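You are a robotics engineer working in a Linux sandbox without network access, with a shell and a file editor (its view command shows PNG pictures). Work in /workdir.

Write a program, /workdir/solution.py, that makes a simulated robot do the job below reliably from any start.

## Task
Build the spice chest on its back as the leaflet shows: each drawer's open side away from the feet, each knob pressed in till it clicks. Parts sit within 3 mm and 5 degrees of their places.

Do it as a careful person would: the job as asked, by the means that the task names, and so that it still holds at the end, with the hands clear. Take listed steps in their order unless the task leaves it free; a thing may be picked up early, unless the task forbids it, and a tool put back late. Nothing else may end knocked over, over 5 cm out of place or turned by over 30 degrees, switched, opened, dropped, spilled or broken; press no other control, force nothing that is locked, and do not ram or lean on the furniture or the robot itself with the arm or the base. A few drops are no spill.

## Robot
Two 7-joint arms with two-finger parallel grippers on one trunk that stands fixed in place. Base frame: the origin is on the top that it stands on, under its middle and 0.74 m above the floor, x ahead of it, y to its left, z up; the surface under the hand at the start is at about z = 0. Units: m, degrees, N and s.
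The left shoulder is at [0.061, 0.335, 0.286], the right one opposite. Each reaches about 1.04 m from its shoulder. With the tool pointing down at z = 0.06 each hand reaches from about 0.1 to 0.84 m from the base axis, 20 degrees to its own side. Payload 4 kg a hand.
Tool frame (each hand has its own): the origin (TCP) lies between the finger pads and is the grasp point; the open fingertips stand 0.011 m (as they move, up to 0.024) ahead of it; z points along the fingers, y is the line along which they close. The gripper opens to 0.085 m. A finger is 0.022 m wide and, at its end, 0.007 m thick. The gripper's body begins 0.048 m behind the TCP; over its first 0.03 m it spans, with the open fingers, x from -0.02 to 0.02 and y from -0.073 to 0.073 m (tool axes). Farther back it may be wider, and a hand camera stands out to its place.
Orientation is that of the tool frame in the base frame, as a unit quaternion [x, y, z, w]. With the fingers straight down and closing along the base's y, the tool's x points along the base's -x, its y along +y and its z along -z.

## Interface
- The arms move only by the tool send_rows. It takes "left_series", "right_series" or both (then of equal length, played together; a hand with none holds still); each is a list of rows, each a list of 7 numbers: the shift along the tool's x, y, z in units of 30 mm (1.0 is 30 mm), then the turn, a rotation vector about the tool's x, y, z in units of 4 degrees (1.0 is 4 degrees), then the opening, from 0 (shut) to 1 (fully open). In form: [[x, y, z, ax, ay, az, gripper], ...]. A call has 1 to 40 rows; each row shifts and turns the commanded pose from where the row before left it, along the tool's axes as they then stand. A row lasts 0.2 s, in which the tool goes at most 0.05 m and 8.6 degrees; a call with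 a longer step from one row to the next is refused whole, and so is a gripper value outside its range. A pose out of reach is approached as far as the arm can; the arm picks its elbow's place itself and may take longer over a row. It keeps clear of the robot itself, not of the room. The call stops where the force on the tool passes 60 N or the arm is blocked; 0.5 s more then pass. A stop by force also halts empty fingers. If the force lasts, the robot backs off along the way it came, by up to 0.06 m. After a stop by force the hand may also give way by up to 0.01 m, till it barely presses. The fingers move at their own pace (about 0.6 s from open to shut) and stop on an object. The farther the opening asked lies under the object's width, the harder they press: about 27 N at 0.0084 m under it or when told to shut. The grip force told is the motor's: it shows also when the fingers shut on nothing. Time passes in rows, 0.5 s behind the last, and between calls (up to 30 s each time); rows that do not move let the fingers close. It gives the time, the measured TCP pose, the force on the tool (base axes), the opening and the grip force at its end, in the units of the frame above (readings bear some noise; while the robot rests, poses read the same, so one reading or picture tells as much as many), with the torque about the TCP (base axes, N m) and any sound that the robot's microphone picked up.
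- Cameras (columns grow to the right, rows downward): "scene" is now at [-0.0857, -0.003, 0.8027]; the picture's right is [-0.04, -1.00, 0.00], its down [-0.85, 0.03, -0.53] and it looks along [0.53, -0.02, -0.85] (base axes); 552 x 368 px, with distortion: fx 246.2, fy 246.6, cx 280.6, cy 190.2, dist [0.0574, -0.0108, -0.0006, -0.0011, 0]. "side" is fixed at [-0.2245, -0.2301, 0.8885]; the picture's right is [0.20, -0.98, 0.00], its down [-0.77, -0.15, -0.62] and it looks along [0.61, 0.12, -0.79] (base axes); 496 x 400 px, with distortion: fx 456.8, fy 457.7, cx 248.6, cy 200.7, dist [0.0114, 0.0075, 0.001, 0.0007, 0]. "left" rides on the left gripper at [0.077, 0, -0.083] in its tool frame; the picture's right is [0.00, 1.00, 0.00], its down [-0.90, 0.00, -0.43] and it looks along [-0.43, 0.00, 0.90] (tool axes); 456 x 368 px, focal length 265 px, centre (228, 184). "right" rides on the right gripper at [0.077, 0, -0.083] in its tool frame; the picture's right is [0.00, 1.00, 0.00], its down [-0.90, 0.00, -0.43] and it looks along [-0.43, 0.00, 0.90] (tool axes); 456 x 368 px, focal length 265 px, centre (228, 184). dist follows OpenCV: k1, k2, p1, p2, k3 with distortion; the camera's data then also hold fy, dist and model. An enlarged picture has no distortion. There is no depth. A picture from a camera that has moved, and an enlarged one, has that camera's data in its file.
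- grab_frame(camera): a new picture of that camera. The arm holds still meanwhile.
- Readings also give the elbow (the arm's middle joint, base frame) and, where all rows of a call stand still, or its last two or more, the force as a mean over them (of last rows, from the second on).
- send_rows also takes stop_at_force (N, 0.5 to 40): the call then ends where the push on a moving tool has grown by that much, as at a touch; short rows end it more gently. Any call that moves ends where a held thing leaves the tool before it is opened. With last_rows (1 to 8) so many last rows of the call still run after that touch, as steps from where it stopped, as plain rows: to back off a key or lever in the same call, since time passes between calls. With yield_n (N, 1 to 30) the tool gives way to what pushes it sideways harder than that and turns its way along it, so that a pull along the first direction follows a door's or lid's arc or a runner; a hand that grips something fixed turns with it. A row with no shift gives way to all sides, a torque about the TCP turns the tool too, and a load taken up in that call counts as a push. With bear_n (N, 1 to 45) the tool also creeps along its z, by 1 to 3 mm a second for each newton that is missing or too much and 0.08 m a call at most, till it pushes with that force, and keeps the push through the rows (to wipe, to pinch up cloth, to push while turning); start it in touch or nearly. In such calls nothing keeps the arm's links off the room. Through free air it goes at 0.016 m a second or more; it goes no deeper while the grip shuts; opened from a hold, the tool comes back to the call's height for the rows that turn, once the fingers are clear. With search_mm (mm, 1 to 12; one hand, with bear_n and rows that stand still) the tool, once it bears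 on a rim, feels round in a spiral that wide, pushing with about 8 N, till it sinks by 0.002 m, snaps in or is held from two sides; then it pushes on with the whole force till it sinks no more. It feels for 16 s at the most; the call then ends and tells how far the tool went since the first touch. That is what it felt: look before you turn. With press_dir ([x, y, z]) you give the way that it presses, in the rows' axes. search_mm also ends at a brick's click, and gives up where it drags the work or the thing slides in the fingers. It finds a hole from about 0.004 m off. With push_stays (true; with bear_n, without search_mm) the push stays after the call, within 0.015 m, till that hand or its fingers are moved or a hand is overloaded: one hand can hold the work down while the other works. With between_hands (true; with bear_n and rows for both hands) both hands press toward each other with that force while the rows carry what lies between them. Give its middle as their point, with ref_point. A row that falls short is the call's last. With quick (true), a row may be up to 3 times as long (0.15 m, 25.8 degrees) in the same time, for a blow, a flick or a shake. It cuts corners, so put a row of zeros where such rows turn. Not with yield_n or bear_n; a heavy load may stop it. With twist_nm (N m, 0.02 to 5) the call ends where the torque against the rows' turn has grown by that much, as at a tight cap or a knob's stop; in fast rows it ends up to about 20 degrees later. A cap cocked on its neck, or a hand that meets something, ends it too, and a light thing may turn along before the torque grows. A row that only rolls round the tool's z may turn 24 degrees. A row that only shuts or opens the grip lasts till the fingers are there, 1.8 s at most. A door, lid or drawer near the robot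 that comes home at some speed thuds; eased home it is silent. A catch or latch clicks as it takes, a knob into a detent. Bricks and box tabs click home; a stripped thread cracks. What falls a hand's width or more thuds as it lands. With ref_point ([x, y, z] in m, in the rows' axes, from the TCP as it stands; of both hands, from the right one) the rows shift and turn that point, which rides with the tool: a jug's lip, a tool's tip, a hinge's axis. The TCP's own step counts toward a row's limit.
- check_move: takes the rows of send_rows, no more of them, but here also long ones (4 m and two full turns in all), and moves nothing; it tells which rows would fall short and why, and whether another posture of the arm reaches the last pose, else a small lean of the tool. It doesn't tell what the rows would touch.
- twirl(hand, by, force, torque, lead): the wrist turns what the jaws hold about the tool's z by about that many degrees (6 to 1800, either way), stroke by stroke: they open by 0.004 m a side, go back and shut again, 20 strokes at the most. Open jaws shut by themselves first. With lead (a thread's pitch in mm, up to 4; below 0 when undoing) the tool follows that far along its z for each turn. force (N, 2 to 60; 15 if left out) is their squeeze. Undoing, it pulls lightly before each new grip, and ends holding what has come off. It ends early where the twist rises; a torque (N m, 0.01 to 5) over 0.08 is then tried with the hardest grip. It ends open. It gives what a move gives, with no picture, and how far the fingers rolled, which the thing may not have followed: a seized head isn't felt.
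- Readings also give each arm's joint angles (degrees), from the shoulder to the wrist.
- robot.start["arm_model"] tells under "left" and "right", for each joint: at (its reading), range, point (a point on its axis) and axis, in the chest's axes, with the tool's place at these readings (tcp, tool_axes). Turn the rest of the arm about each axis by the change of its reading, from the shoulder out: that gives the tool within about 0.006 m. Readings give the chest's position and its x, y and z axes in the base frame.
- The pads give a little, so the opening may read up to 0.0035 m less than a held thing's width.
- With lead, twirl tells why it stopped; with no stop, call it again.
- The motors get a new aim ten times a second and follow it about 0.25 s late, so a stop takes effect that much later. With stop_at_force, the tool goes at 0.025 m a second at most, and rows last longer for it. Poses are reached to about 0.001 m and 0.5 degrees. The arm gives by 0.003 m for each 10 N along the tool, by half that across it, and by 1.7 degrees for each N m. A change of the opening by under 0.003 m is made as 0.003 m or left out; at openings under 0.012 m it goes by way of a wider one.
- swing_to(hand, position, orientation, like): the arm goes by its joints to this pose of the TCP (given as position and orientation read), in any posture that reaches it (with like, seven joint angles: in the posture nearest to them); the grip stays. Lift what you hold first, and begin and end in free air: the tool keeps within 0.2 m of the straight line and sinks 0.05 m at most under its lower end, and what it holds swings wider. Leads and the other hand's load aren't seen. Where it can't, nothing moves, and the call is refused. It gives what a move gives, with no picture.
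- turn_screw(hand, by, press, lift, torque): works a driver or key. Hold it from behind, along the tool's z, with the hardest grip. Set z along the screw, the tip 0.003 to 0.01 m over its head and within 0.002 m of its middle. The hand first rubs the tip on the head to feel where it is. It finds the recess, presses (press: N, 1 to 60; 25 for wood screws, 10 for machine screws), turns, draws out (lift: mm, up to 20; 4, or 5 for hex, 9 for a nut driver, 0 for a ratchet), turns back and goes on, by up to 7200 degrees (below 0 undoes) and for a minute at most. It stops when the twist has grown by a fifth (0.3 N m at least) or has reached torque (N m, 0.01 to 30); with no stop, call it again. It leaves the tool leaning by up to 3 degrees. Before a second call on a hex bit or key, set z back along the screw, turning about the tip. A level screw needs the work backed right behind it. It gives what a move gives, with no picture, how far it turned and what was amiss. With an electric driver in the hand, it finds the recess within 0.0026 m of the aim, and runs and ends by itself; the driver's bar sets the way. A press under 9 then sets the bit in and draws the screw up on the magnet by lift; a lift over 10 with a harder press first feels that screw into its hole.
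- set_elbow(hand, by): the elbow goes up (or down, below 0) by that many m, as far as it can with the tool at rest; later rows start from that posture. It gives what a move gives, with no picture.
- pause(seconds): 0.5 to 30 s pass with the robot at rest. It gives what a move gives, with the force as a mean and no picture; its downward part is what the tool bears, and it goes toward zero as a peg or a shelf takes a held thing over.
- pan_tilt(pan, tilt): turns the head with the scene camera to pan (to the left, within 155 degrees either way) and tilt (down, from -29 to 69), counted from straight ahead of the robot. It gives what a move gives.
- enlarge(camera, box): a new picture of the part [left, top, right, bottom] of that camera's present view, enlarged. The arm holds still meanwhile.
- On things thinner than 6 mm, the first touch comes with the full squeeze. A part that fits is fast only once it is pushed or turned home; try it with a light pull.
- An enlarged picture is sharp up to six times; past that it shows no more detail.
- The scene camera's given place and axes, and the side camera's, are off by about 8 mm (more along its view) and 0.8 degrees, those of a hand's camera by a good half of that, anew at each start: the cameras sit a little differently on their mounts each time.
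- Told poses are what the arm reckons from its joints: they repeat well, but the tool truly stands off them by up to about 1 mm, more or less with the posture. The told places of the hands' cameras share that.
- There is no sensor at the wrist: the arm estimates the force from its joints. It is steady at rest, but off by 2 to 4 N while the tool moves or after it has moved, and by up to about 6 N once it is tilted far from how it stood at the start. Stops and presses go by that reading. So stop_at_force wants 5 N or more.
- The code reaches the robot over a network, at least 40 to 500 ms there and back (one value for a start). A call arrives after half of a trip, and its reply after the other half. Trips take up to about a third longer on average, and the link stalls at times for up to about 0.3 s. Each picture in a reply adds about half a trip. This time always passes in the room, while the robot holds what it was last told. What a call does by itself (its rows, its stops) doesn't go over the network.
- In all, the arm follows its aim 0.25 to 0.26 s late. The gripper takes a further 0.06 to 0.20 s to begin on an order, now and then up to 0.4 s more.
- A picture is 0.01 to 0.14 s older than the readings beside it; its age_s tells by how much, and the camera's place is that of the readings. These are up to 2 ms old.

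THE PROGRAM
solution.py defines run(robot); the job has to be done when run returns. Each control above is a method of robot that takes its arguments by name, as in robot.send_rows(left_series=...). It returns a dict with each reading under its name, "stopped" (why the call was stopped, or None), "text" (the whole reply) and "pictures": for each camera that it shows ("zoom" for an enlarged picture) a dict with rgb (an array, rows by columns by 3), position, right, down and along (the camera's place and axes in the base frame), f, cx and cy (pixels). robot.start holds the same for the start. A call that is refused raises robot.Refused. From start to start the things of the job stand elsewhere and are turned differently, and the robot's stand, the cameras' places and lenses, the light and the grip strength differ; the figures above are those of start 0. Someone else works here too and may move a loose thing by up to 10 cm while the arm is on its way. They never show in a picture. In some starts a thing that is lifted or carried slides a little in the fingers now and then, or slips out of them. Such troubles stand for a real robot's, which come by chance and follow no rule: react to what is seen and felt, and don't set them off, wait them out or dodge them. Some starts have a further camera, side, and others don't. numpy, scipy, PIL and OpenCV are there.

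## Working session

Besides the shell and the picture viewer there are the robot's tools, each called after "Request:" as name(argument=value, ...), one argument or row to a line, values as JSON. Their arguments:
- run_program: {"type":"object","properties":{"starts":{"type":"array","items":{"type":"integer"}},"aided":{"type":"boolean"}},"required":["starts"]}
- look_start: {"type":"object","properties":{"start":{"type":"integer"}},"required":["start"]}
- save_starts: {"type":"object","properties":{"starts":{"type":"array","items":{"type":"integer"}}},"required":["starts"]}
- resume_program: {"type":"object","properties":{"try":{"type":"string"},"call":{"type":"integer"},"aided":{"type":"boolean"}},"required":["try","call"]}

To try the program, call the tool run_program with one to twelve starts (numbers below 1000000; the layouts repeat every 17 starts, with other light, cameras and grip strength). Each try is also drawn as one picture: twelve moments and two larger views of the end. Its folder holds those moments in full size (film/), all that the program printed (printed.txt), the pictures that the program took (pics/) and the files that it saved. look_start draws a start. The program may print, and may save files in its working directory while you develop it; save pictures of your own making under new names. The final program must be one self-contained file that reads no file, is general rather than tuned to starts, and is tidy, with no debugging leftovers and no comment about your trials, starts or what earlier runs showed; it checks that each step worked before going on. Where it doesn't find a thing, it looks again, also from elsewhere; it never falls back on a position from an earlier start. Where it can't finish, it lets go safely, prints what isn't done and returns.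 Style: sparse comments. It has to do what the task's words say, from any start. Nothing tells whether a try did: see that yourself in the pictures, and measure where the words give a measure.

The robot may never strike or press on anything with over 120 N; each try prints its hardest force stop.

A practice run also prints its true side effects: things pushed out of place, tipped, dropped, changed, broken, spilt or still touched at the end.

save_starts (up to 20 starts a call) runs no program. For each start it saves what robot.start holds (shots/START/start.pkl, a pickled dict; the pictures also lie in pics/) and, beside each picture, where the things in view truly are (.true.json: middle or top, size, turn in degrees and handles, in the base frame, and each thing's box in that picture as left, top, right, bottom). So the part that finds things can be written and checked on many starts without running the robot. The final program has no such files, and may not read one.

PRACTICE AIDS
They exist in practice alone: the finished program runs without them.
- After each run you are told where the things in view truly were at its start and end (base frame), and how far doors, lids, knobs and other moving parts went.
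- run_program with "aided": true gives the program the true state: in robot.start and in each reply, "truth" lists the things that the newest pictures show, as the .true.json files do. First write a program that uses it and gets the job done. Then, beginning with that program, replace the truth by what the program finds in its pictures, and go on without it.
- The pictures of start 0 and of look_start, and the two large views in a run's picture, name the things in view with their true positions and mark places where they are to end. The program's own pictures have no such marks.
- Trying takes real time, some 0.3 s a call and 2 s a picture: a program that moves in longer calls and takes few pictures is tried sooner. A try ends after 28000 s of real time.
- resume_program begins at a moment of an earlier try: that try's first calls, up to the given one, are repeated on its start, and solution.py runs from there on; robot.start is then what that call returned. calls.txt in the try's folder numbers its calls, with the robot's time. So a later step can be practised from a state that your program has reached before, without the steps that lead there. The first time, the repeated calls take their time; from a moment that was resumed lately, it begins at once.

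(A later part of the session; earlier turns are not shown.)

```bash
cd /workdir; cat src/i_build.py
```

```text
# ---------------------------------------------------------------- handling a part

PECKS = np.array([(0, 0), (0, 0), (1, 0), (-1, 0), (0, 1), (0, -1), (2, 0), (-2, 0)])
ON_CARCASS = (0.01, 0.01, 0.0005, 0.001, 0.001, 0.2)


class Handler(Planner):
    def held_boxes(self):
        return [box for arm in self.arms if arm.held for box in arm.held.boxes()]

    def gauge_hold(self, arm, views):
        """Measures how the part sits in the fingers, in which it may have slid and turned."""
        shape, centre, boxes = arm.held.shape, shift(z=fingertip(arm.opening) - 0.01), self.boxes()
        if shape is KNOB:
            shape, doubt, spans, blur = PINCHED_KNOB, (0.002, 0.0005, 0.002, 0.01, 0.1, 0.001), (0.006, 0.006, 30), 0.0005
        else:
            turns = 0.012 + 0.02 * abs(arm.hold[1, :3]) - 0.008 * abs(arm.hold[1, [1, 2, 0]])
            doubt, spans, blur = np.r_[0.003, 0.003, 0.003, turns], (0.02, 0.02, 20), 0.0015
        T, share = fit(shape, arm.T @ arm.hold, views, boxes, 0.002, doubt, slack=0.0005)
        first = share  #dev
        if share < 0.85:
            slides = np.array(list(itertools.product(*[np.linspace(-span, span, 21) for span in spans])))
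            slides = rigids(Rotation.from_euler('y', slides[:, 2:], degrees=True), slides[:, [0, 2, 1]] * (1, 0, 1))
            other = sharpest(shape, arm.T @ centre @ slides @ inv(centre) @ arm.hold, views, boxes, blur)
            other = fit(shape, other, views, boxes, 2 * blur, doubt, slack=0.0005)
            T, share = other if other[1] > share + 0.12 else (T, share)
        self.log('hold', len(views), share, untwist(inv(arm.T @ arm.hold) @ T) * (1000, 1000, 1000, 57, 57, 57), first)
        if share > 0.45:
            arm.hold, arm.held.T = inv(arm.T) @ T, T
        return share

    def sight(self, arm, thing):
        """Measures the part from where the hand hovers, and forgets it if it is not there."""
        shape, boxes, giver = thing.shape, self.boxes(thing), self.other(arm)
        self.follow(arm, [], rest=1)
        view = self.look(arm.name, shape.bounds.moved(thing.T).corners(0.02))
        if thing.fallen:
            T, share = fit(shape, thing.T, [view], boxes, 0.003, np.multiply(FREE, 0.3), slack=0.0008)
        elif shape is KNOB:
            starts = [knob.T for knob in find_knobs([view], boxes) if norm(knob.middle - thing.middle) < 0.02]
            starts.append(slide(KNOB, thing.T, [view], boxes, 0.004, 8))
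            T, share = max((fit(KNOB, T, [view], boxes, 0.0015, LYING) for T in starts), key=lambda each: each[1])
        else:
            T, share = settle(shape, levelled(thing.T, thing.T[2, 3]), [view], boxes, 0.006 if shape in BOARDS else 0.012)
        empty = emptiness(shape, T, [view], boxes)[0]
        self.log('sight', share, empty, untwist(inv(thing.T) @ T) * (1000, 1000, 1000, 57, 57, 57))
        if share > (max(0.95 - 0.1 * len(thing.failures), 0.6) if shape is KNOB else 0.45 + empty):
            thing.T = T
            giver.hold = inv(giver.T) @ T
        elif giver.held is not thing:
            self.forget(thing)
            raise Trouble(f'a {shape.name} is not where it was')

    def pick(self, thing, arm, grip, q):
        """Takes the part from where it is, be that the other hand; False if it stands otherwise than planned for."""
        planned, giver = thing.T, self.other(arm)
        poses = [T for T in viewpoints(thing.middle, [0.22], (0, 20, -15)) if not self.hidden(thing, T)]
        watcher = self.hidden(thing, arm.forward(q[None])[0][0]) and (self.visit(poses, [arm]) or self.visit(poses))
        thing.failures.append(grip.T)
        if not watcher:
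            self.travel(arm, q, grip.opening)
        self.sight(watcher or arm, thing)
        distance, angle = gap(planned, thing.T)
        if distance > 0.005 or angle > 8:
            thing.failures.pop()
            return False
        if watcher:
            self.travel(arm, q, grip.opening)
        T = thing.T @ grip.T
        self.centre(arm, T @ shift(z=-0.035), (0, 0, 0.035))
        self.feel(arm, T)
        if gap(arm.T, T)[0] < 0.003:
            self.open(arm, 0)
        self.log('grip', arm.opening, grip.width, untwist(inv(T) @ arm.T) * (1000, 1000, 1000, 57, 57, 57))
        least = 0.016 if thing.shape is KNOB else grip.width - 0.004 - 0.005 * grip.rough
        if not least < arm.opening < grip.width + 0.003:
            self.open(arm, grip.opening)
            self.move(arm, T @ shift(z=-HOVER))
            if giver.held is not thing:
                self.forget(thing)
            raise Trouble(f'the {arm.name} hand did not get hold of a {thing.shape.name}')
        thing.failures.pop()
        lift = lift_of(thing)
        arm.held, arm.hold = thing, grip.hold
        if giver.held is thing:
            self.let_go(giver)
            self.move(giver, giver.T @ shift(z=-HOVER))
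        else:
            self.lift(arm, lift)
        return True

    def let_go(self, arm):
        arm.held = None
        self.open(arm, arm.opening + RELEASE + 0.002)

    def land(self, arm, goals):
        """Brings the held part above the best of the goals, and returns that."""
        landings = self.landings(arm, arm.held, arm.hold, arm.opening, goals)
        if not landings:
            raise NoWay(f'the {arm.name} hand cannot bring the {arm.held.shape.name} to its place')
        self.travel(arm, landings[0][2])
        self.follow(arm, [], rest=1)
        return landings[0][1]

    def watch(self, arm):
        """The camera that sees the held part along the line of the jaws: the other hand's, or else the head's."""
        axis = abs(arm.hold[1, :2]).argmax()
        watcher = self.face(arm.held, (1, -1), 0.02, 55, 0.36, [self.other(arm)], axis)
        self.busy = arm
        return watcher.name if watcher else 'scene'

    def set_down(self, arm, goals):
        thing, goal = arm.held, self.land(arm, goals)
        if thing.shape in BOARDS and goal[2, 2] > 0.9:
            side = self.watch(arm)
            views = [self.look(arm.name), self.look(side, thing.shape.bounds.moved(thing.T).corners(0.03))]
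            self.gauge_hold(arm, views[:1 + (side != 'scene')])
        T = goal @ inv(arm.hold)
        self.move(arm, raised(T, 0.025))
        self.sink(arm, T[2, 3] - 0.002, 6, 0.002)
        self.log('set down', (arm.T[:3, 3] - T[:3, 3]) * 1000, arm.force)
        self.let_go(arm)
        thing.T, thing.relaid = goal, True
        self.follow(arm, line(arm.aim, arm.T @ shift(z=-0.04), 0.02), rest=1)

    def put_aside(self, arm):
        """Leaves the held part on a free place, or failing that where it is."""
        thing = arm.held
        self.lift(arm, max(0.125 - lowest(thing.shape, thing.T), 0))
        for tilt in (0, 90, -90):
            with contextlib.suppress(NoWay):
                return self.set_down(arm, self.free_places(thing, tilt))
        self.sink(arm, arm.T[2, 3] - min(lowest(thing.shape, thing.T), arm.lowest(arm.q[None])), 6)
        self.let_go(arm)
        self.forget(thing)

    def withdraw(self):
        """Empties both hands and takes them up, clear of anything that may have fallen."""
        for arm in sorted(self.arms, key=lambda each: bool(each.held)):
            for _ in range(2):
                with contextlib.suppress(Trouble):
                    if arm.held:
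                        self.put_aside(arm)
                    if not self.other(arm).held:
                        self.rise(arm, 0.22 - arm.lowest(arm.q[None]))
                    break


# ---------------------------------------------------------------- building

class Builder(Handler):
    def see_chest(self, view):
        boxes = self.boxes(self.chest) + self.held_boxes()
        boxes += [Box(box.T, box.half + 0.002) for drawer in self.fitted(*DRAWERS) for box in drawer.boxes()]
        T = slide(CARCASS, levelled(self.chest.T), [view], boxes, 0.006, 2)
        T, share = fit(CARCASS, T, [view], boxes, 0.002, ON_CARCASS)
        self.log('chest', share, T)
        return T if share > 0.55 else None

    def gauge_chest(self, view):
        """Measures the carcass as this camera sees it; what is in it goes along."""
        T = self.see_chest(view)
        if T is None:
            self.doubted.append(self.chest)
            raise Trouble('the carcass is not where it was')
        self.place_chest(T)

    def side_view(self, name, thing):
        """A picture of the part and the carcass, its camera's place made to agree with the carcass."""
        view = self.look(name, np.vstack([each.shape.bounds.moved(each.T).corners(0.012) for each in (thing, self.chest)]))
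        T = self.see_chest(view)
        if T is not None:
            view.told = self.chest.T @ inv(T) @ view.told
        return [view] * (T is not None)

    def gauge(self, arm, side):
        """Measures the carcass and the held part, with the help of a camera at the side if there is one."""
        view = self.look(arm.name)
        self.gauge_chest(view)
        return self.gauge_hold(arm, [view] + (self.side_view(side, arm.held) if side else []))

    def enter(self, arm, level, bevel, depth):
        """Sinks by depth below the level at which the part meets the rim, pushing harder once the bevel leads it."""
        for force in (6, 11):
            self.sink(arm, level - depth, force, 0.001)
            self.log('down', '', (arm.T[2, 3] - level) * 1000, arm.force)
            if not 0.65 * depth > level - arm.T[2, 3] > bevel:
                break
        return level - arm.T[2, 3] > 0.6 * depth

    def slide_in(self, arm, seat):
        """Lowers the held board or drawer into its place, trying a little aside where it catches on the rim."""
        thing, side, hold = arm.held, None, arm.hold
        overhead = (abs(apply(inv(hold), CAMERA[:3, 3])) < thing.shape.half + 0.015)[:2].all()
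        for n, peck in enumerate(PECKS):
            home = lambda: self.chest.T @ seat @ shift(*0.0009 * peck) @ inv(arm.hold)
            if not side and (n or overhead or thing.shape in BOARDS or self.gauge(arm, None) < 0.7
                             or gap(hold, arm.hold)[1] > 2):
                side = self.watch(arm)
                self.gauge(arm, side)
            self.move(arm, raised(home(), DEPTH + 0.009))
            self.follow(arm, [], rest=1)
            self.gauge(arm, side)
            T = home()
            self.centre(arm, raised(T, DEPTH + 0.006), arm.hold[:3, 3])
            self.log('above', arm, seat)
            if self.enter(arm, T[2, 3] + DEPTH, 0.002, 0.009):
                if side:
                    self.gauge(arm, side)
                if gap(T, home())[1] < 1.2 and abs(T[2, 3] - home()[2, 3]) < 0.003:
                    rise = self.shortfall(thing, T, arm.opening, 0.04) or -0.002
                    for force in (10, 12):
                        if arm.T[2, 3] > T[2, 3] + max(rise, 0) + 0.002:
                            self.sink(arm, T[2, 3] + rise, force)
                            self.log('down', '', rise, (arm.T[:3, 3] - T[:3, 3]) * 1000, arm.force)
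                    return side
            self.move(arm, raised(arm.T, T[2, 3] + DEPTH + 0.035 - arm.T[2, 3]))
            self.follow(arm, [], rest=1)
            if side:
                self.gauge(arm, side)
        raise Trouble(f'the {thing.shape.name} does not go in')

    def is_home(self, arm, thing, seat, side):
        """Whether the pictures show the board or drawer down in its place."""
        view, T = self.look(arm.name), self.chest.T @ seat
        self.gauge_chest(view)
        views = [view] + (self.side_view(side, Thing(thing.shape, T)) if side else [])
        return find_seated(thing.shape, self.chest.T @ seat, views, self.boxes(thing))

    def sight_hole(self, hole, view):
        """The camera's place and its line of sight to the middle of the hole; nothing if the hole is partly hidden."""
        boxes = [box for knob in self.fitted(KNOB) for box in knob.boxes()] + self.held_boxes()
        rims = [Box(box.T, box.half + 0.001) for box in self.chest.boxes()]
        T = slide(HOLE, hole, [view], boxes, 0.006, 0)
        T, share = fit(HOLE, T, [view], boxes, 0.0015, (0.005, 0.005, 0.001, 1e-5, 1e-5, 1e-5), slack=0.0003)
        self.log('hole', share, (T[:3, 3] - hole[:3, 3]) * 1000, view.sees(apply(hole, HOLE.points), rims).mean())
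        if share < 0.85 and not view.sees(apply(hole @ shift(z=0.0005), HOLE.points), rims).all():
            return []
        if share < 0.6:
            self.doubted.append(self.chest)
            raise Trouble('a hole is not where it should be')
        return [(view.T[:3, 3], unit(apply(T, (0, 0, DEPTH)) - view.T[:3, 3]))]

    def locate_hole(self, hole, sights):
        """Where the lines of sight meet, near the level of the drawers' fronts."""
        weights = [np.eye(3) - np.outer(way, way) for _, way in sights] + [np.diag((1e-6, 1e-6, 0.03))]
        points = [eye for eye, _ in sights] + [(*hole[:2, 3], RIM)]
        mouth = np.linalg.solve(sum(weights), sum(W @ point for W, point in zip(weights, points)))
        self.log('mouth', mouth * 1000)
        return rigid(hole[:3, :3], mouth - (0, 0, DEPTH))

    def peg_in(self, arm, seat):
        """Sets the held knob's peg in its hole; returns the knob's place as found."""
        hole = self.chest.T @ seat @ shift(z=-DEPTH - STEM)
        close = lambda T, shape: shape.bounds.moved(T).corners(0.005)
        if self.gauge_hold(arm, [self.look(arm.name, close(arm.held.T, KNOB))]) < 0.75:
            raise Trouble('a knob sits askew in the fingers')
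        steep = self.sight_hole(hole, self.look(arm.name, close(hole, HOLE)))
        hole = self.locate_hole(hole, steep)
        home = lambda: hole @ shift(z=DEPTH + STEM) @ inv(arm.hold)
        for peck in PECKS:
            self.move(arm, raised(home(), PEG + 0.007))
            self.follow(arm, [], rest=1)
            view = self.look(arm.name, np.vstack([close(hole, HOLE), close(arm.held.T, KNOB)]))
            self.gauge_hold(arm, [view])
            hole = self.locate_hole(hole, steep + self.sight_hole(hole, view))
            T = shift(*apply(spin('z', heading(view.T[:3, 2])), (*0.0012 * peck, 0))) @ home()
            self.centre(arm, raised(T, PEG + 0.003), apply(arm.hold, (0, 0, -STEM - PEG)))
            self.log('above', arm, seat)
            if self.enter(arm, T[2, 3] + PEG, 0.0006, 0.007):
                return inv(self.chest.T) @ hole @ shift(z=DEPTH + STEM)
        raise Trouble('a knob does not find its hole')

    def thumb(self, spot, travel, force):
        """Presses on the spot with shut fingertips; returns how high they came to rest."""
        poses = [shift(*spot) @ facing(yaw) @ shift(z=-fingertip(0) - 0.02) for yaw in range(0, 360, 30)]
        arm = self.visit(poses, opening=0.0)
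        if arm is None:
            raise Trouble('no hand can press there')
        T = shift(*spot) @ facing(heading(-arm.T[:3, 0])) @ shift(z=-fingertip(0))
        self.centre(arm, raised(T, 0.008), (0, 0, fingertip(0)))
        self.sink(arm, T[2, 3] - travel, force, 0.001)
        height = arm.T[2, 3] - fingertip(0)
        self.log('thumb', (arm.T[:3, 3] - T[:3, 3]) * 1000, arm.force, self.heard)
        self.move(arm, raised(T, 0.04))
        return height

    def click(self, seat):
        """Presses a knob that stands in its hole till it clicks."""
        top = apply(self.chest.T @ seat, (0, 0, 0.007))
        for force in (25, 32, 40):
            if self.heard.rfind('snap') <= self.heard.rfind('pop'):
                self.thumb(top, 0.012, force)
        return self.heard.rfind('snap') > self.heard.rfind('pop')

    def insert(self, arm, seat):
        thing, self.heard = arm.held, ''
        seat = inv(self.chest.T) @ self.land(arm, alike(thing.shape, self.chest.T @ seat))
        if thing.shape is KNOB:
            seat = self.peg_in(arm, seat)
        else:
            side = self.slide_in(arm, seat)
        self.let_go(arm)
        home = False
        try:
            self.lift(arm, max(0.06, 0.16 - arm.T[2, 3]))
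            home = self.click(seat) if thing.shape is KNOB else self.is_home(arm, thing, seat, side)
        finally:
            if not home:
                self.forget(thing)
        if home:
            thing.seat, thing.T = seat, self.chest.T @ seat
        self.log('done', arm, seat)

    def push_home(self, thing, seat):
        """Deals with a part that is in its place already, or part way in; False if it is not."""
        for goal in alike(thing.shape, self.chest.T @ seat) if thing.known else ():
            foot, angle = apply(inv(goal), thing.T[:3, 3]), gap(goal, thing.T)[1]
            if norm(foot[:2]) < 0.0025 and foot[2] < 0.002 and angle < (8 if thing.shape is KNOB else 2):
                if thing.shape is KNOB:
                    self.heard = ''
                    self.click(seat)
                thing.seat, thing.T = inv(self.chest.T) @ goal, goal
                return True
            if thing.shape is not KNOB and norm(foot[:2]) < 0.004 and foot[2] < 0.06 and angle < 6 and self.pushes < 4:
                ends = apply(thing.T, [(side * (thing.shape.half[0] - 0.02), 0, DEPTH) for side in (-1, 1)])
                spot = max(ends, key=lambda end: end[2]) if angle > 0.7 else ends.mean(0)
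                self.pushes += 1
                self.thumb(spot, min(spot[2] - RIM + 0.002, np.ptp(ends[:, 2]) + 0.003 + (angle <= 0.7)), 18)
                self.forget(thing)
                return True
        return False

    def advance(self, shape, seat):
        """Does the next thing that brings such a part nearer to its place."""
        distance = lambda thing: norm(thing.middle - apply(self.chest.T @ seat, (0, 0, 0)))
        thing = min(self.loose(shape), key=lambda each: (not each.fallen, not each.relaid, distance(each)))
        if not thing.known and not thing.fallen:
            return self.tell_drawer(thing) if shape in DRAWERS else self.tell_shelves(thing.middle)
        if not any(arm.held for arm in self.arms) and self.push_home(thing, seat):
            return
        way = self.plan(thing, alike(shape, self.chest.T @ seat))
        self.log('plan', shape.name, way.arm.name, way.grip.cost, way.arm.caution,
                 'stopover' * (way.stopover is not None), 'meeting' * (way.meeting is not None))
        if self.pick(thing, way.arm, way.grip, way.q):
            if way.meeting is not None:
                self.travel(way.arm, way.meeting)
                self.gauge_hold(way.arm, [self.look(way.arm.name)])
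            elif way.stopover is not None:
                self.set_down(way.arm, [way.stopover])
            else:
                self.insert(way.arm, seat)

    def install(self, shape, seat):
        troubles, self.pushes = [], 0
        for _ in range(50):
            if self.filled(shape, seat) or len(troubles) > 11:
                break
            try:
                while self.doubted:
                    self.review(self.doubted.pop().middle, shape)
                self.hunt(shape, lambda: self.loose(shape) and not (self.lost and self.missing(shape)))
                self.advance(shape, seat)
            except (Trouble, ValueError, cv2.error) as trouble:
                self.log('TROUBLE', trouble)
                troubles += [trouble] * (4 if isinstance(trouble, NotFound) else 1)
                self.withdraw()
        if not self.filled(shape, seat):
            raise Trouble(f'a {shape.name} is not in its place' + ''.join(f': {last}' for last in troubles[-1:]))

    def prepare(self):
        for arm in self.arms:
            self.move(arm, raised(arm.T, max(0.36 - arm.T[2, 3], 0)))
        for _ in range(2):
            with contextlib.suppress(Trouble):
                return self.take_stock()
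            self.log('TROUBLE', 'survey')
        self.take_stock()

    def retire(self):
        self.withdraw()
        for arm in self.arms:
            with contextlib.suppress(Trouble):
                self.park(arm)
```

```bash
cd /workdir; cat src/a_geom.py src/b_shapes.py src/c_arm.py
```

```text
"""Builds the spice chest: shelves, dividers, drawers and knobs, in the leaflet's order."""
import collections
import contextlib
import functools
import itertools

import cv2
import numpy as np
from scipy.spatial.transform import Rotation

norm = np.linalg.norm
LOG = lambda *a: None  #dev


class Trouble(Exception):
    """A step did not work out."""


class NoWay(Trouble):
    """An arm did not get where it should."""


class NotFound(Trouble):
    """A part was looked for everywhere."""


# ---------------------------------------------------------------- poses

def rigid(R=np.eye(3), t=(0, 0, 0)):
    T = np.eye(4)
    T[:3, :3], T[:3, 3] = R, t
    return T


def shift(x=0.0, y=0.0, z=0.0):
    return rigid(t=(x, y, z))


def twist(v):
    return rigid(cv2.Rodrigues(np.array(v[3:], float))[0], v[:3])


def rigids(rotations, places):
    T = np.tile(np.eye(4), (len(places), 1, 1))
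    T[:, :3, :3], T[:, :3, 3] = rotations.as_matrix(), places
    return T


def untwist(T):
    return np.r_[T[:3, 3], Rotation.from_matrix(T[:3, :3]).as_rotvec()]


def spin(axis, degrees):
    return twist(np.eye(6)[3 + 'xyz'.index(axis)] * np.radians(degrees))


def flat(x, y, yaw=0.0, z=0.0):
    return shift(x, y, z) @ spin('z', yaw)


def inv(T):
    return rigid(T[:3, :3].T, -T[:3, :3].T @ T[:3, 3])


def apply(T, X):
    return np.asarray(X, float) @ T[:3, :3].T + T[:3, 3]


def apply_each(poses, X):
    return X @ poses[:, :3, :3].swapaxes(1, 2) + poses[:, None, :3, 3]


def unit(v):
    return v / np.maximum(norm(v, axis=-1, keepdims=True), 1e-12)


def heading(v):
    return float(np.degrees(np.arctan2(v[1], v[0])))


def gap(A, B):
    v = untwist(inv(A) @ B)
    return norm(v[:3]), np.degrees(norm(v[3:]))


def blend(A, B, share):
    return A @ twist(untwist(inv(A) @ B) * share)


def line(A, B, step=0.015, turn=5.0):
    distance, angle = gap(A, B)
    n = int(np.ceil(max(distance / step, angle / turn, 1)))
    return [blend(A, B, (i + 1) / n) for i in range(n)]


def raised(T, height):
    return shift(z=height) @ T


def facing(yaw, pitch=0.0, roll=0.0):
    """Fingers down; a positive pitch swings them forward and the hand camera low."""
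    return spin('z', yaw) @ spin('x', roll) @ spin('y', 180 - pitch)


class Box:
    def __init__(self, T, half):
        self.T, self.half = T, np.array(half, float)

    @staticmethod
    def between(low, high):
        low, high = np.array(low, float), np.array(high, float)
        return Box(shift(*(low + high) / 2), abs(high - low) / 2)

    def moved(self, T):
        return Box(T @ self.T, self.half)

    def corners(self, grow=0.0):
        return apply(self.T, np.array(list(itertools.product((-1, 1), repeat=3))) * (self.half + grow))

    def distance(self, X):
        d = abs(apply(inv(self.T), X)) - self.half
        return norm(np.maximum(d, 0), axis=-1) + np.minimum(d.max(-1), 0)

    def cross(self, eye, X, grow=0.0):
        """The share of the way from the eye to each point at which it enters the box, and through which face."""
        eye = apply(inv(self.T), eye)
        d = apply(inv(self.T), X) - eye
        d[abs(d) < 1e-9] = 1e-9
        a, b = (-self.half - grow - eye) / d, (self.half + grow - eye) / d
        enter, leave = np.minimum(a, b), np.maximum(a, b).min(-1)
        return np.where((enter.max(-1) < leave) & (leave > 0), enter.max(-1), np.inf), enter.argmax(-1)

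    def hides(self, eye, X, grow=-0.0003):
        return self.cross(eye, X, grow)[0] < 1


# ---------------------------------------------------------------- the kit
# A part's frame: origin under its middle, x along it, y toward its open or grooved side.

DEPTH = 0.080
FLOOR = 0.006
RIM = FLOOR + DEPTH
HOLE_RADIUS = 0.0041
PEG = 0.009
STEM = 0.016
LEAN = spin('y', -60)


def chain(*points):
    return list(zip(points[:-1], points[1:]))


def mirrored(segments):
    return segments + [tuple((-x, y, z) for x, y, z in ends) for ends in segments]


def rectangle(a, b, z):
    return chain((-a, -b, z), (a, -b, z), (a, b, z), (-a, b, z), (-a, -b, z))


def posts(a, b, low, high):
    return [((x, y, low), (x, y, high)) for x in (-a, a) for y in (-b, b)]


class Shape:
    """Solid boxes for collisions and sight lines, and sampled edges for fitting to pictures."""

    def __init__(self, name, colour, boxes, segments, step=0.003, holes=()):
        self.name, self.colour, self.boxes, self.holes = name, colour, boxes, holes
        corners = np.concatenate([box.corners() for box in boxes])
        self.bounds = Box.between(corners.min(0), corners.max(0))
        self.half = self.bounds.half
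        points, tangents = [], []
        for a, b in np.array(segments, float):
            n = max(4, int(norm(b - a) / step))
            points.append(a + np.linspace(0.1, 0.9, n)[:, None] * (b - a))
            tangents.append(np.tile(unit(b - a), (n, 1)))
        angle = np.linspace(0, 2 * np.pi, 20 if segments else 60, endpoint=False)
        ring = np.stack([np.cos(angle), np.sin(angle), 0 * angle], 1)
        for x in holes:
            points.append(ring * HOLE_RADIUS + (x, 0, DEPTH))
            tangents.append(np.cross((0, 0, 1), ring))
        self.points, self.tangents = np.concatenate(points), np.concatenate(tangents)

    def edges(self, eye):
        seen = ~np.any([box.hides(eye, self.points, -0.0012) for box in self.boxes], axis=0)
        return self.points[seen], self.tangents[seen]

    def skin(self, step=0.025):
        axes = [np.linspace(-h, h, int(2 * h / step) + 2) for h in self.half]
        grid = np.array(list(itertools.product(*axes)))
        return apply(self.bounds.T, grid[(abs(grid) > self.half - 1e-9).any(1)])


class Turned(Shape):
    """The knob: origin in the middle of the head, z from the peg to the head."""
    PROFILE = np.array([(-25, 0), (-25, 2.7), (-23.45, 3.9), (-16, 3.9), (-16, 6.95), (-14.5, 6.95), (-12, 4.95),
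                        (-8, 4.95), (-5, 9.4), (-3, 9.95), (3, 9.95), (5.5, 8.45), (7, 3.85), (7, 0)]) / 1000

    def __init__(self, widest=0.01):
        self.name, self.colour, self.holes, self.widest = 'knob', 'brown', (), widest
        self.boxes = [Box.between((-0.009, -0.009, -0.006), (0.009, 0.009, 0.007)),
                      Box.between((-0.005, -0.005, -0.025), (0.005, 0.005, -0.006))]
        self.bounds = Box.between((-0.01, -0.01, -0.025), (0.01, 0.01, 0.007))
        self.half = self.bounds.half

    def inside(self, X):
        height, radius = self.PROFILE.T
        return np.hypot(X[..., 0], X[..., 1]) < np.interp(X[..., 2], height + 1e-7 * np.arange(len(height)), radius)

    def edges(self, eye):
        points, tangents = [], []
        for (z0, r0), (z1, r1) in chain(*self.PROFILE):
            if r1 > 0:
                angle = np.linspace(0, 2 * np.pi, int(r1 * 9000), endpoint=False)
                ring = np.stack([np.cos(angle), np.sin(angle), 0 * angle], 1)
                points.append(ring * r1 + (0, 0, z1))
                tangents.append(np.cross((0, 0, 1), ring))
            cosine = (r0 + (r0 - r1) / max(z1 - z0, 1e-9) * (z0 - eye[2])) / max(np.hypot(*eye[:2]), 1e-6)
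            if z1 > z0 and abs(cosine) < 1:
                for angle in np.arctan2(eye[1], eye[0]) + np.arccos(cosine) * np.array([-1, 1]):
                    a, b = (np.array([r * np.cos(angle), r * np.sin(angle), z]) for z, r in ((z0, r0), (z1, r1)))
                    n = max(2, int(norm(b - a) / 0.0007))
                    points.append(a + np.linspace(0.2, 0.8, n)[:, None] * (b - a))
                    tangents.append(np.tile(unit(b - a), (n, 1)))
        points, tangents = np.concatenate(points), np.concatenate(tangents)
        rays = unit(points - eye)
        across = unit(np.cross(rays, tangents))
        along = rays[:, None] * np.linspace(-0.025, 0.025, 81)[:, None]
        free = [~self.inside((points + side * 0.0001 * across)[:, None] + along).any(1) for side in (-1, 1)]
        outline = (free[0] != free[1]) & (abs(points[:, 1]) < self.widest)
        return points[outline], tangents[outline]


class Board(Shape):
    """A board's rim is bevelled, so the line that shows depends on where it is seen from."""
    BEVEL = (0.001, 0.0023)

    def __init__(self, name, length, grooves=0):
        a, b = length / 2, 0.004
        super().__init__(name, 'red', [Box.between((-a, -b, 0), (a, b, DEPTH))], posts(a, b, 0.002, DEPTH - 0.002))
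        self.grooves = grooves

    def edges(self, eye):
        points, tangents = ([each] for each in super().edges(eye))
        inset, drop = self.BEVEL
        for out, along in ((0, 1), (1, 0)):
            places = np.linspace(-1, 1, 60 if self.grooves and out else 12) * (self.half[along] - 0.002)
            places = places[abs(places) > 0.006 * bool(self.grooves and out)]
            for side, end in itertools.product((-1, 1), repeat=2):
                beside, beyond = side * eye[out] - self.half[out], end * (eye[2] - DEPTH / 2) - DEPTH / 2
                if beyond > 0 or beside > -0.05 * beyond:
                    outer = (beside < 0) == (beside * drop + beyond * inset > 0)
                    X = np.full((len(places), 3), DEPTH / 2 + end * (DEPTH / 2 - drop * outer))
                    X[:, out], X[:, along] = side * (self.half[out] - inset * (not outer)), places
                    points.append(X)
                    tangents.append(np.tile(np.eye(3)[along], (len(X), 1)))
        return np.concatenate(points), np.concatenate(tangents)


class Drawer(Shape):
    def __init__(self, name, length, height, holes):
        a, b, top = length / 2, height / 2, DEPTH - 0.001
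        segments = rectangle(a, b, top) + rectangle(a, b, DEPTH - 0.012) + posts(a, b, 0.008, top)
        super().__init__(name, 'pale', [Box.between((-a, -b, 0), (a, b, DEPTH))], segments, holes=holes)
        self.flanks = np.c_[np.sign(self.points[:, :2]) * (abs(self.points[:, :2]) > self.half[:2] - 1e-6),
                            self.points[:, 2] > top - 1e-6]
        self.front = self.skin(0.008) * (0.8, 0.8, 1)
        self.front = self.front[self.front[:, 2] > top]

    def edges(self, eye):
        seen = (unit(eye - self.points) * self.flanks).max(1) > 0.03
        return self.points[seen], self.tangents[seen]


def slab(name, a, b, height):
    return Shape(name, 'green', [Box.between((-a, -b, 0), (a, b, height))], rectangle(a, b, height - 0.0005))


def carcass():
    a, outer, low, high, crown, plinth = 0.0828, 0.0949, -0.0693, 0.0784, 0.094, 0.0895
    walls = [((a, -0.0814, 0), (outer, 0.09, RIM)), ((-outer, -0.0814, 0), (-a, 0.09, RIM)),
             ((-outer, -0.0814, 0), (outer, low, RIM)), ((-outer, high, 0), (outer, 0.09, RIM)),
             ((-outer, -0.0814, 0), (outer, 0.09, FLOOR)), ((-0.102, 0.092, 0), (0.102, 0.1014, crown)),
             ((-0.099, -0.0894, 0), (0.099, -0.0814, plinth)), ((0.063, -0.1014, 0), (0.097, -0.0894, plinth)),
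             ((-0.097, -0.1014, 0), (-0.063, -0.0894, plinth))]
    segments = chain((0, low, RIM), (a, low, RIM), (a, -0.019, RIM))
    segments += chain((a, 0.044, RIM), (a, high, RIM), (0.005, high, RIM))
    segments += chain((0, -0.0894, plinth), (0.058, -0.0894, plinth), (0.065, -0.1014, plinth),
                      (0.096, -0.1014, plinth), (0.0991, -0.0894, plinth))
    segments += [((a, -0.008, RIM), (a, 0.033, RIM)), ((0, -0.0894, 0), (0.058, -0.0894, 0))]
    segments += [((outer, -0.08, z), (outer, 0.088, z)) for z in (0, RIM)]
    segments += [((0, 0.1014, z), (0.104, 0.1014, z)) for z in (0, crown)]
    return Shape('carcass', 'red', [Box.between(*wall) for wall in walls], mirrored(segments), step=0.004)


def easel():
    """The leaflet on its stand: origin in the middle of its lower edge, leaning back toward +x."""
    length, a = 0.302, 0.212
    sheet = Box.between((0, -a, -0.004), (length, a, 0)).moved(LEAN)
    outline = chain(*apply(LEAN, [(0, -a, 0), (0, a, 0), (length, a, 0), (length, -a, 0), (0, -a, 0)]))
    return Shape('leaflet', None, [sheet, Box.between((0, -a, 0), (0.16, a, 0.004))], outline, step=0.012)


CARCASS, EASEL, KNOB, PINCHED_KNOB = carcass(), easel(), Turned(), Turned(widest=0.009)
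EASEL_BERTH = Box.between((0.1, -0.232, -0.03), (0.322, 0.232, 0.014)).moved(LEAN)
HOLE = Shape('hole', None, [Box.between((-0.006, -0.006, DEPTH - 0.004), (0.006, 0.006, DEPTH))], [], holes=(0,))
RACK, BLOCK = slab('rack', 0.0915, 0.057, 0.02), slab('knob block', 0.072, 0.034, 0.0175)
SINGLE_SHELF, DOUBLE_SHELF = Board('single groove shelf', 0.173, 1), Board('double groove shelf', 0.173, 2)
WIDE_DIVIDER, NARROW_DIVIDER = Board('wide divider', 0.048), Board('narrow divider', 0.040)
LONG_DRAWER = Drawer('long drawer', 0.1646, 0.051, (-0.0433, 0.0433))
DEEP_DRAWER = Drawer('deep drawer', 0.078, 0.043, (0,))
SHALLOW_DRAWER = Drawer('shallow drawer', 0.078, 0.035, (0,))
BOARDS = (SINGLE_SHELF, DOUBLE_SHELF, WIDE_DIVIDER, NARROW_DIVIDER)
DRAWERS = (LONG_DRAWER, DEEP_DRAWER, SHALLOW_DRAWER)

# The leaflet's steps: each part and its place in the carcass, whose feet lie toward -y.
STEPS = [(SINGLE_SHELF, flat(0, -0.0134, 0, FLOOR)), (DOUBLE_SHELF, flat(0, 0.0385, 0, FLOOR)),
         (WIDE_DIVIDER, flat(0, 0.0124, 90, FLOOR)), (NARROW_DIVIDER, flat(0, 0.0604, 90, FLOOR)),
         (LONG_DRAWER, flat(0, -0.0434, 0, FLOOR)),
         (DEEP_DRAWER, flat(-0.0434, 0.0126, 0, FLOOR)), (DEEP_DRAWER, flat(0.0434, 0.0126, 0, FLOOR)),
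         (SHALLOW_DRAWER, flat(-0.0434, 0.0605, 0, FLOOR)), (SHALLOW_DRAWER, flat(0.0434, 0.0605, 0, FLOOR))]
STEPS += [(KNOB, seat @ shift(x, 0, DEPTH + STEM)) for shape, seat in STEPS for x in shape.holes]
KIT = collections.Counter(shape for shape, _ in STEPS)


def lying(x, y, yaw, level=0.0):
    """A knob on its side, its peg pointing along yaw."""
    return flat(x, y, yaw, level + 0.0104) @ spin('y', -78)


def about_middle(T):
    return shift(z=DEPTH / 2) @ T @ shift(z=-DEPTH / 2)


class Thing:
    def __init__(self, shape, T):
        self.shape, self.T = shape, T
        self.seat = None
        self.known = shape not in DRAWERS + (SINGLE_SHELF,)
        self.relaid = False
        self.failures = []

    @property
    def middle(self):
        return (self.T @ self.shape.bounds.T)[:3, 3]

    @property
    def fallen(self):
        """Whether it is otherwise than upright or, for a knob, on its side on the top."""
        if self.shape is KNOB:
            return abs(self.T[2, 3] - 0.0104) > 0.002 or abs(self.T[2, 2] - 0.21) > 0.15
        return self.T[2, 2] < 0.998 or self.T[2, 3] > 0.01

    def boxes(self):
        return [box.moved(self.T) for box in self.shape.boxes]

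# ---------------------------------------------------------------- the arms

FULL_OPENING = 0.085
HOVER = 0.06
CAMERA = rigid(np.array([[0, 1, 0], [-0.9018, 0, -0.4322], [-0.4322, 0, 0.9018]]).T, (0.077, 0, -0.083))
MAST = np.array([(-0.012 - 0.09 * z, 0, z, 0.057) for z in np.arange(0.03, 0.9, 0.05)])
BODY_SPHERES = [(0, -0.015, -0.07, 0.024), (0, 0.015, -0.07, 0.024), (0, 0, -0.115, 0.043), (0, 0, -0.16, 0.042),
                (0, 0, -0.2, 0.042), (0, 0, -0.25, 0.046), (0, 0, -0.305, 0.052), (-0.042, 0, -0.1, 0.024),
                (0.082, 0, -0.098, 0.022), (0.055, 0, -0.112, 0.012), (0.06, -0.028, -0.152, 0.026),
                (0.06, 0.028, -0.152, 0.026)]


def fingertip(opening):
    """How far the fingertips stand ahead of the TCP."""
    return np.sqrt(0.0571 ** 2 - (opening / 2 - 0.0055) ** 2) - 0.0328


def hand_spheres(opening):
    """Rows of x, y, z, radius and the wanted room, in the tool frame."""
    tip, y = fingertip(opening), opening / 2
    finger = [(x, y + 0.0035, tip - back, 0.0035, 0.002) for x in (-0.008, 0.008) for back in (0.003, 0.013, 0.025)]
    finger += [(0, y + 0.0035, tip - 0.003, 0.0035, 0.002), (0, y + 0.0065, tip - 0.014, 0.007, 0.002),
               (0, y + 0.0065, tip - 0.028, 0.008, 0.002), (0, y + 0.008, tip - 0.049, 0.016, 0.003),
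               (0, y + 0.02, tip - 0.057, 0.014, 0.003), (0, y / 2 + 0.036, -0.056, 0.016, 0.004),
               (0, 0.056, -0.076, 0.017, 0.004)]
    finger = np.array(finger)
    return np.vstack([finger, finger * (1, -1, 1, 1, 1), np.c_[BODY_SPHERES, np.full(len(BODY_SPHERES), 0.008)]])


def finger_boxes(opening):
    tip, y = fingertip(opening), opening / 2
    parts = [((-0.0115, y, tip - 0.038), (0.0115, y + 0.014, tip + 0.001)),
             ((-0.02, y - 0.002, -0.055), (0.02, y + 0.032, tip - 0.037)),
             ((-0.02, min(y, 0.02), -0.062), (0.02, 0.075, tip - 0.055)), ((-0.02, 0, -0.08), (0.022, 0.04, -0.046))]
    return [Box.between(np.multiply(a, (1, s, 1)), np.multiply(b, (1, s, 1))) for a, b in parts for s in (-1, 1)]


class Arm:
    """One arm's kinematics, for many postures at a time, and its present state."""

    def __init__(self, name, start):
        self.name, self.side = name, 1 if name == 'left' else -1
        model = start['arm_model'][name]
        chest = rigid(np.array(start['chest axes']).T, start['chest position'])
        self.zero = np.radians(model['at'])
        self.limits = np.radians(np.array(model['range']) + (6, -6))
        self.limits[[3, 5, 6]] = np.radians([(14, 142), (14, 114), (-163, 163)])
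        self.pivots = apply(chest, model['point'])
        self.axes = unit(np.array(model['axis']) @ chest[:3, :3].T)
        self.rest = chest @ rigid(Rotation.from_matrix(np.array(model['tool_axes']).T).as_matrix(), model['tcp'])
        self.twists = np.zeros((7, 4, 4))
        for X, axis, pivot in zip(self.twists, self.axes, self.pivots):
            X[:3, :3], X[:3, 3] = np.cross(np.eye(3), axis), np.cross(pivot, axis)
        self.base = self.pivots[0] * (1, 1, 0)
        self.column = np.array([(*self.base[:2], z, 0.051) for z in np.arange(0.02, 0.33, 0.03)])
        self.read(start)
        self.aim, self.origin, self.grip = self.T, self.q, FULL_OPENING
        self.held, self.hold = None, None
        self.caution = 1.0
        self.parking = self.solve([shift(0.12, 0.67 * self.side, 0.37) @ facing(-100 * self.side)])[0][0]

    def read(self, reply):
        self.T = rigid(Rotation.from_quat(reply[self.name + '_orientation']).as_matrix(), reply[self.name + '_position'])
        self.q = np.radians(reply[self.name + '_joint angles'])
        self.opening = reply[self.name + '_opening']
        self.force = np.array(reply[self.name + '_force'])

    def forward(self, Q):
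        G = np.tile(np.eye(4), (len(Q), 1, 1))
        pivots, axes = [], []
        for X, axis, pivot, angle in zip(self.twists, self.axes, self.pivots, (Q - self.zero).T[:, :, None, None]):
            pivots.append(G[:, :3, :3] @ pivot + G[:, :3, 3])
            axes.append(G[:, :3, :3] @ axis)
            G = G @ (np.eye(4) + np.sin(angle) * X + (1 - np.cos(angle)) * (X @ X))
        return G @ self.rest, np.stack(pivots, 1), np.stack(axes, 1)

    def solve(self, targets, swivel=0.0, seed=None):
        """Elbow-up postures for the targets with joint 3 at swivel (or near seed), and which are usable."""
        targets = np.array(targets)
        wrist = targets[:, :3, 3] - 0.31 * targets[:, :3, 2] - self.base
        Q = np.tile([0, 0.4, 0, 1.6, 0, 1.2, 0] if seed is None else seed, (len(targets), 1))
        if seed is None:
            Q[:, 2] = swivel
            Q[:, 0] = np.arctan2(wrist[:, 1], wrist[:, 0]) * self.axes[0, 2] + 0.6 * Q[:, 2]
            T, _, axes = self.forward(Q)
            x, want = T[:, :3, 0], targets[:, :3, 0]
            Q[:, 6] = np.arctan2((np.cross(x, want) * axes[:, 6]).sum(1), (x * want).sum(1))
        for _ in range(22):
            T, pivots, axes = self.forward(Q)
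            turn = Rotation.from_matrix(targets[:, :3, :3] @ T[:, :3, :3].transpose(0, 2, 1)).as_rotvec()
            error = np.c_[targets[:, :3, 3] - T[:, :3, 3], 0.3 * turn]
            if abs(error).max() < 1e-4:
                break
            J = np.concatenate([np.cross(axes, T[:, None, :3, 3] - pivots), 0.3 * axes], 2)
            J[:, 2] *= seed is not None
            step = (J @ np.linalg.solve(J.transpose(0, 2, 1) @ J + 1e-4 * np.eye(6), error[..., None]))[..., 0]
            Q += step / np.maximum(abs(step).max(1, keepdims=True) / 0.4, 1)
        reached = abs(error).max(1) < 5e-4
        if seed is not None:
            return Q, reached
        Q = (Q + np.pi) % (2 * np.pi) - np.pi
        return Q, reached & ((Q > self.limits[:, 0]) & (Q < self.limits[:, 1])).all(1)

    def allows(self, Q, *ends):
        """For each posture, whether the shoulder, elbow and wrist are bent within their range or that of the ends."""
        low, high = np.min([self.limits[:, 0], *ends], axis=0), np.max([self.limits[:, 1], *ends], axis=0)
        return ((Q > low - 0.01) & (Q < high + 0.01))[:, 1::2].all(1)

    def links(self, pivots):
        """Spheres along the upper arm and the forearm."""
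        share = np.linspace(0.15, 1, 7)[:, None]
        spans = [pivots[:, a, None] * (1 - share) + pivots[:, b, None] * share for a, b in ((1, 3), (3, 5))]
        return np.concatenate(spans, 1), np.r_[np.full(7, 0.058), np.linspace(0.052, 0.044, 7)]

    def spheres(self, q, with_hand=True):
        T, pivots, _ = self.forward(q[None])
        centres, radii = self.links(pivots)
        parts = [self.column, np.c_[centres[0], radii + 0.008]]
        if with_hand:
            hand = hand_spheres(self.opening)
            parts.append(np.c_[apply(T[0], hand[:, :3]), hand[:, 3] + (0.002 if self.held else 0.008)])
        return np.vstack(parts)

    def load(self):
        """Points on what the hand holds, in the tool frame."""
        return np.zeros((0, 3)) if self.held is None else apply(self.hold, self.held.shape.skin())

    def lowest(self, Q):
        """How low the hand and its load get in these postures."""
        spheres = np.vstack([hand_spheres(self.opening)[:, :4], np.pad(self.load(), ((0, 0), (0, 1)))])
        rows = self.forward(Q)[0][:, 2]
        return (rows[:, :3] @ spheres[:, :3].T + rows[:, 3:] - spheres[:, 3]).min()

    def room(self, Q, opening, boxes, others, load=None, margin=0.0):
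        """For each posture, the least distance to anything beyond the room wanted; below 0 is too close."""
        T, pivots, _ = self.forward(Q)
        hand = hand_spheres(opening)
        fingers = len(hand) - len(BODY_SPHERES)
        if load is not None:
            hand = np.vstack([hand, np.c_[load, np.tile((0, 0.012), (len(load), 1))]])
        links, radii = self.links(pivots)
        on_hand = np.einsum('nij,mj->nmi', T[:, :3, :3], hand[:, :3]) + T[:, None, :3, 3]
        X = np.concatenate([on_hand, links], 1)
        size = np.r_[hand[:, 3] + hand[:, 4] * self.caution, radii + 0.02]
        least = (X[..., 2] - size)[:, fingers:].min(1)
        low, high = X.min((0, 1)) - 0.12, X.max((0, 1)) + 0.12
        for box in boxes:
            corners = box.corners()
            if (corners.min(0) < high).all() and (corners.max(0) > low).all():
                least = np.minimum(least, (box.distance(X) - size - margin * (np.arange(len(size)) < len(hand))).min(1))
        for spheres, count in ((np.vstack([others, MAST]), len(size)), (self.column, len(hand))):
            squares = (X[:, :count] ** 2).sum(2)[..., None] + (spheres[:, :3] ** 2).sum(1)
            d = np.sqrt(np.maximum(squares - 2 * X[:, :count] @ spheres[:, :3].T, 0))
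            least = np.minimum(least, (d - spheres[:, 3] - size[:count, None]).min((1, 2)))
        d = norm(on_hand[:, :, None] - links[:, None, :5], axis=3) - radii[:5] - size[:len(hand), None]
        return np.minimum(least, d.min((1, 2)))
```

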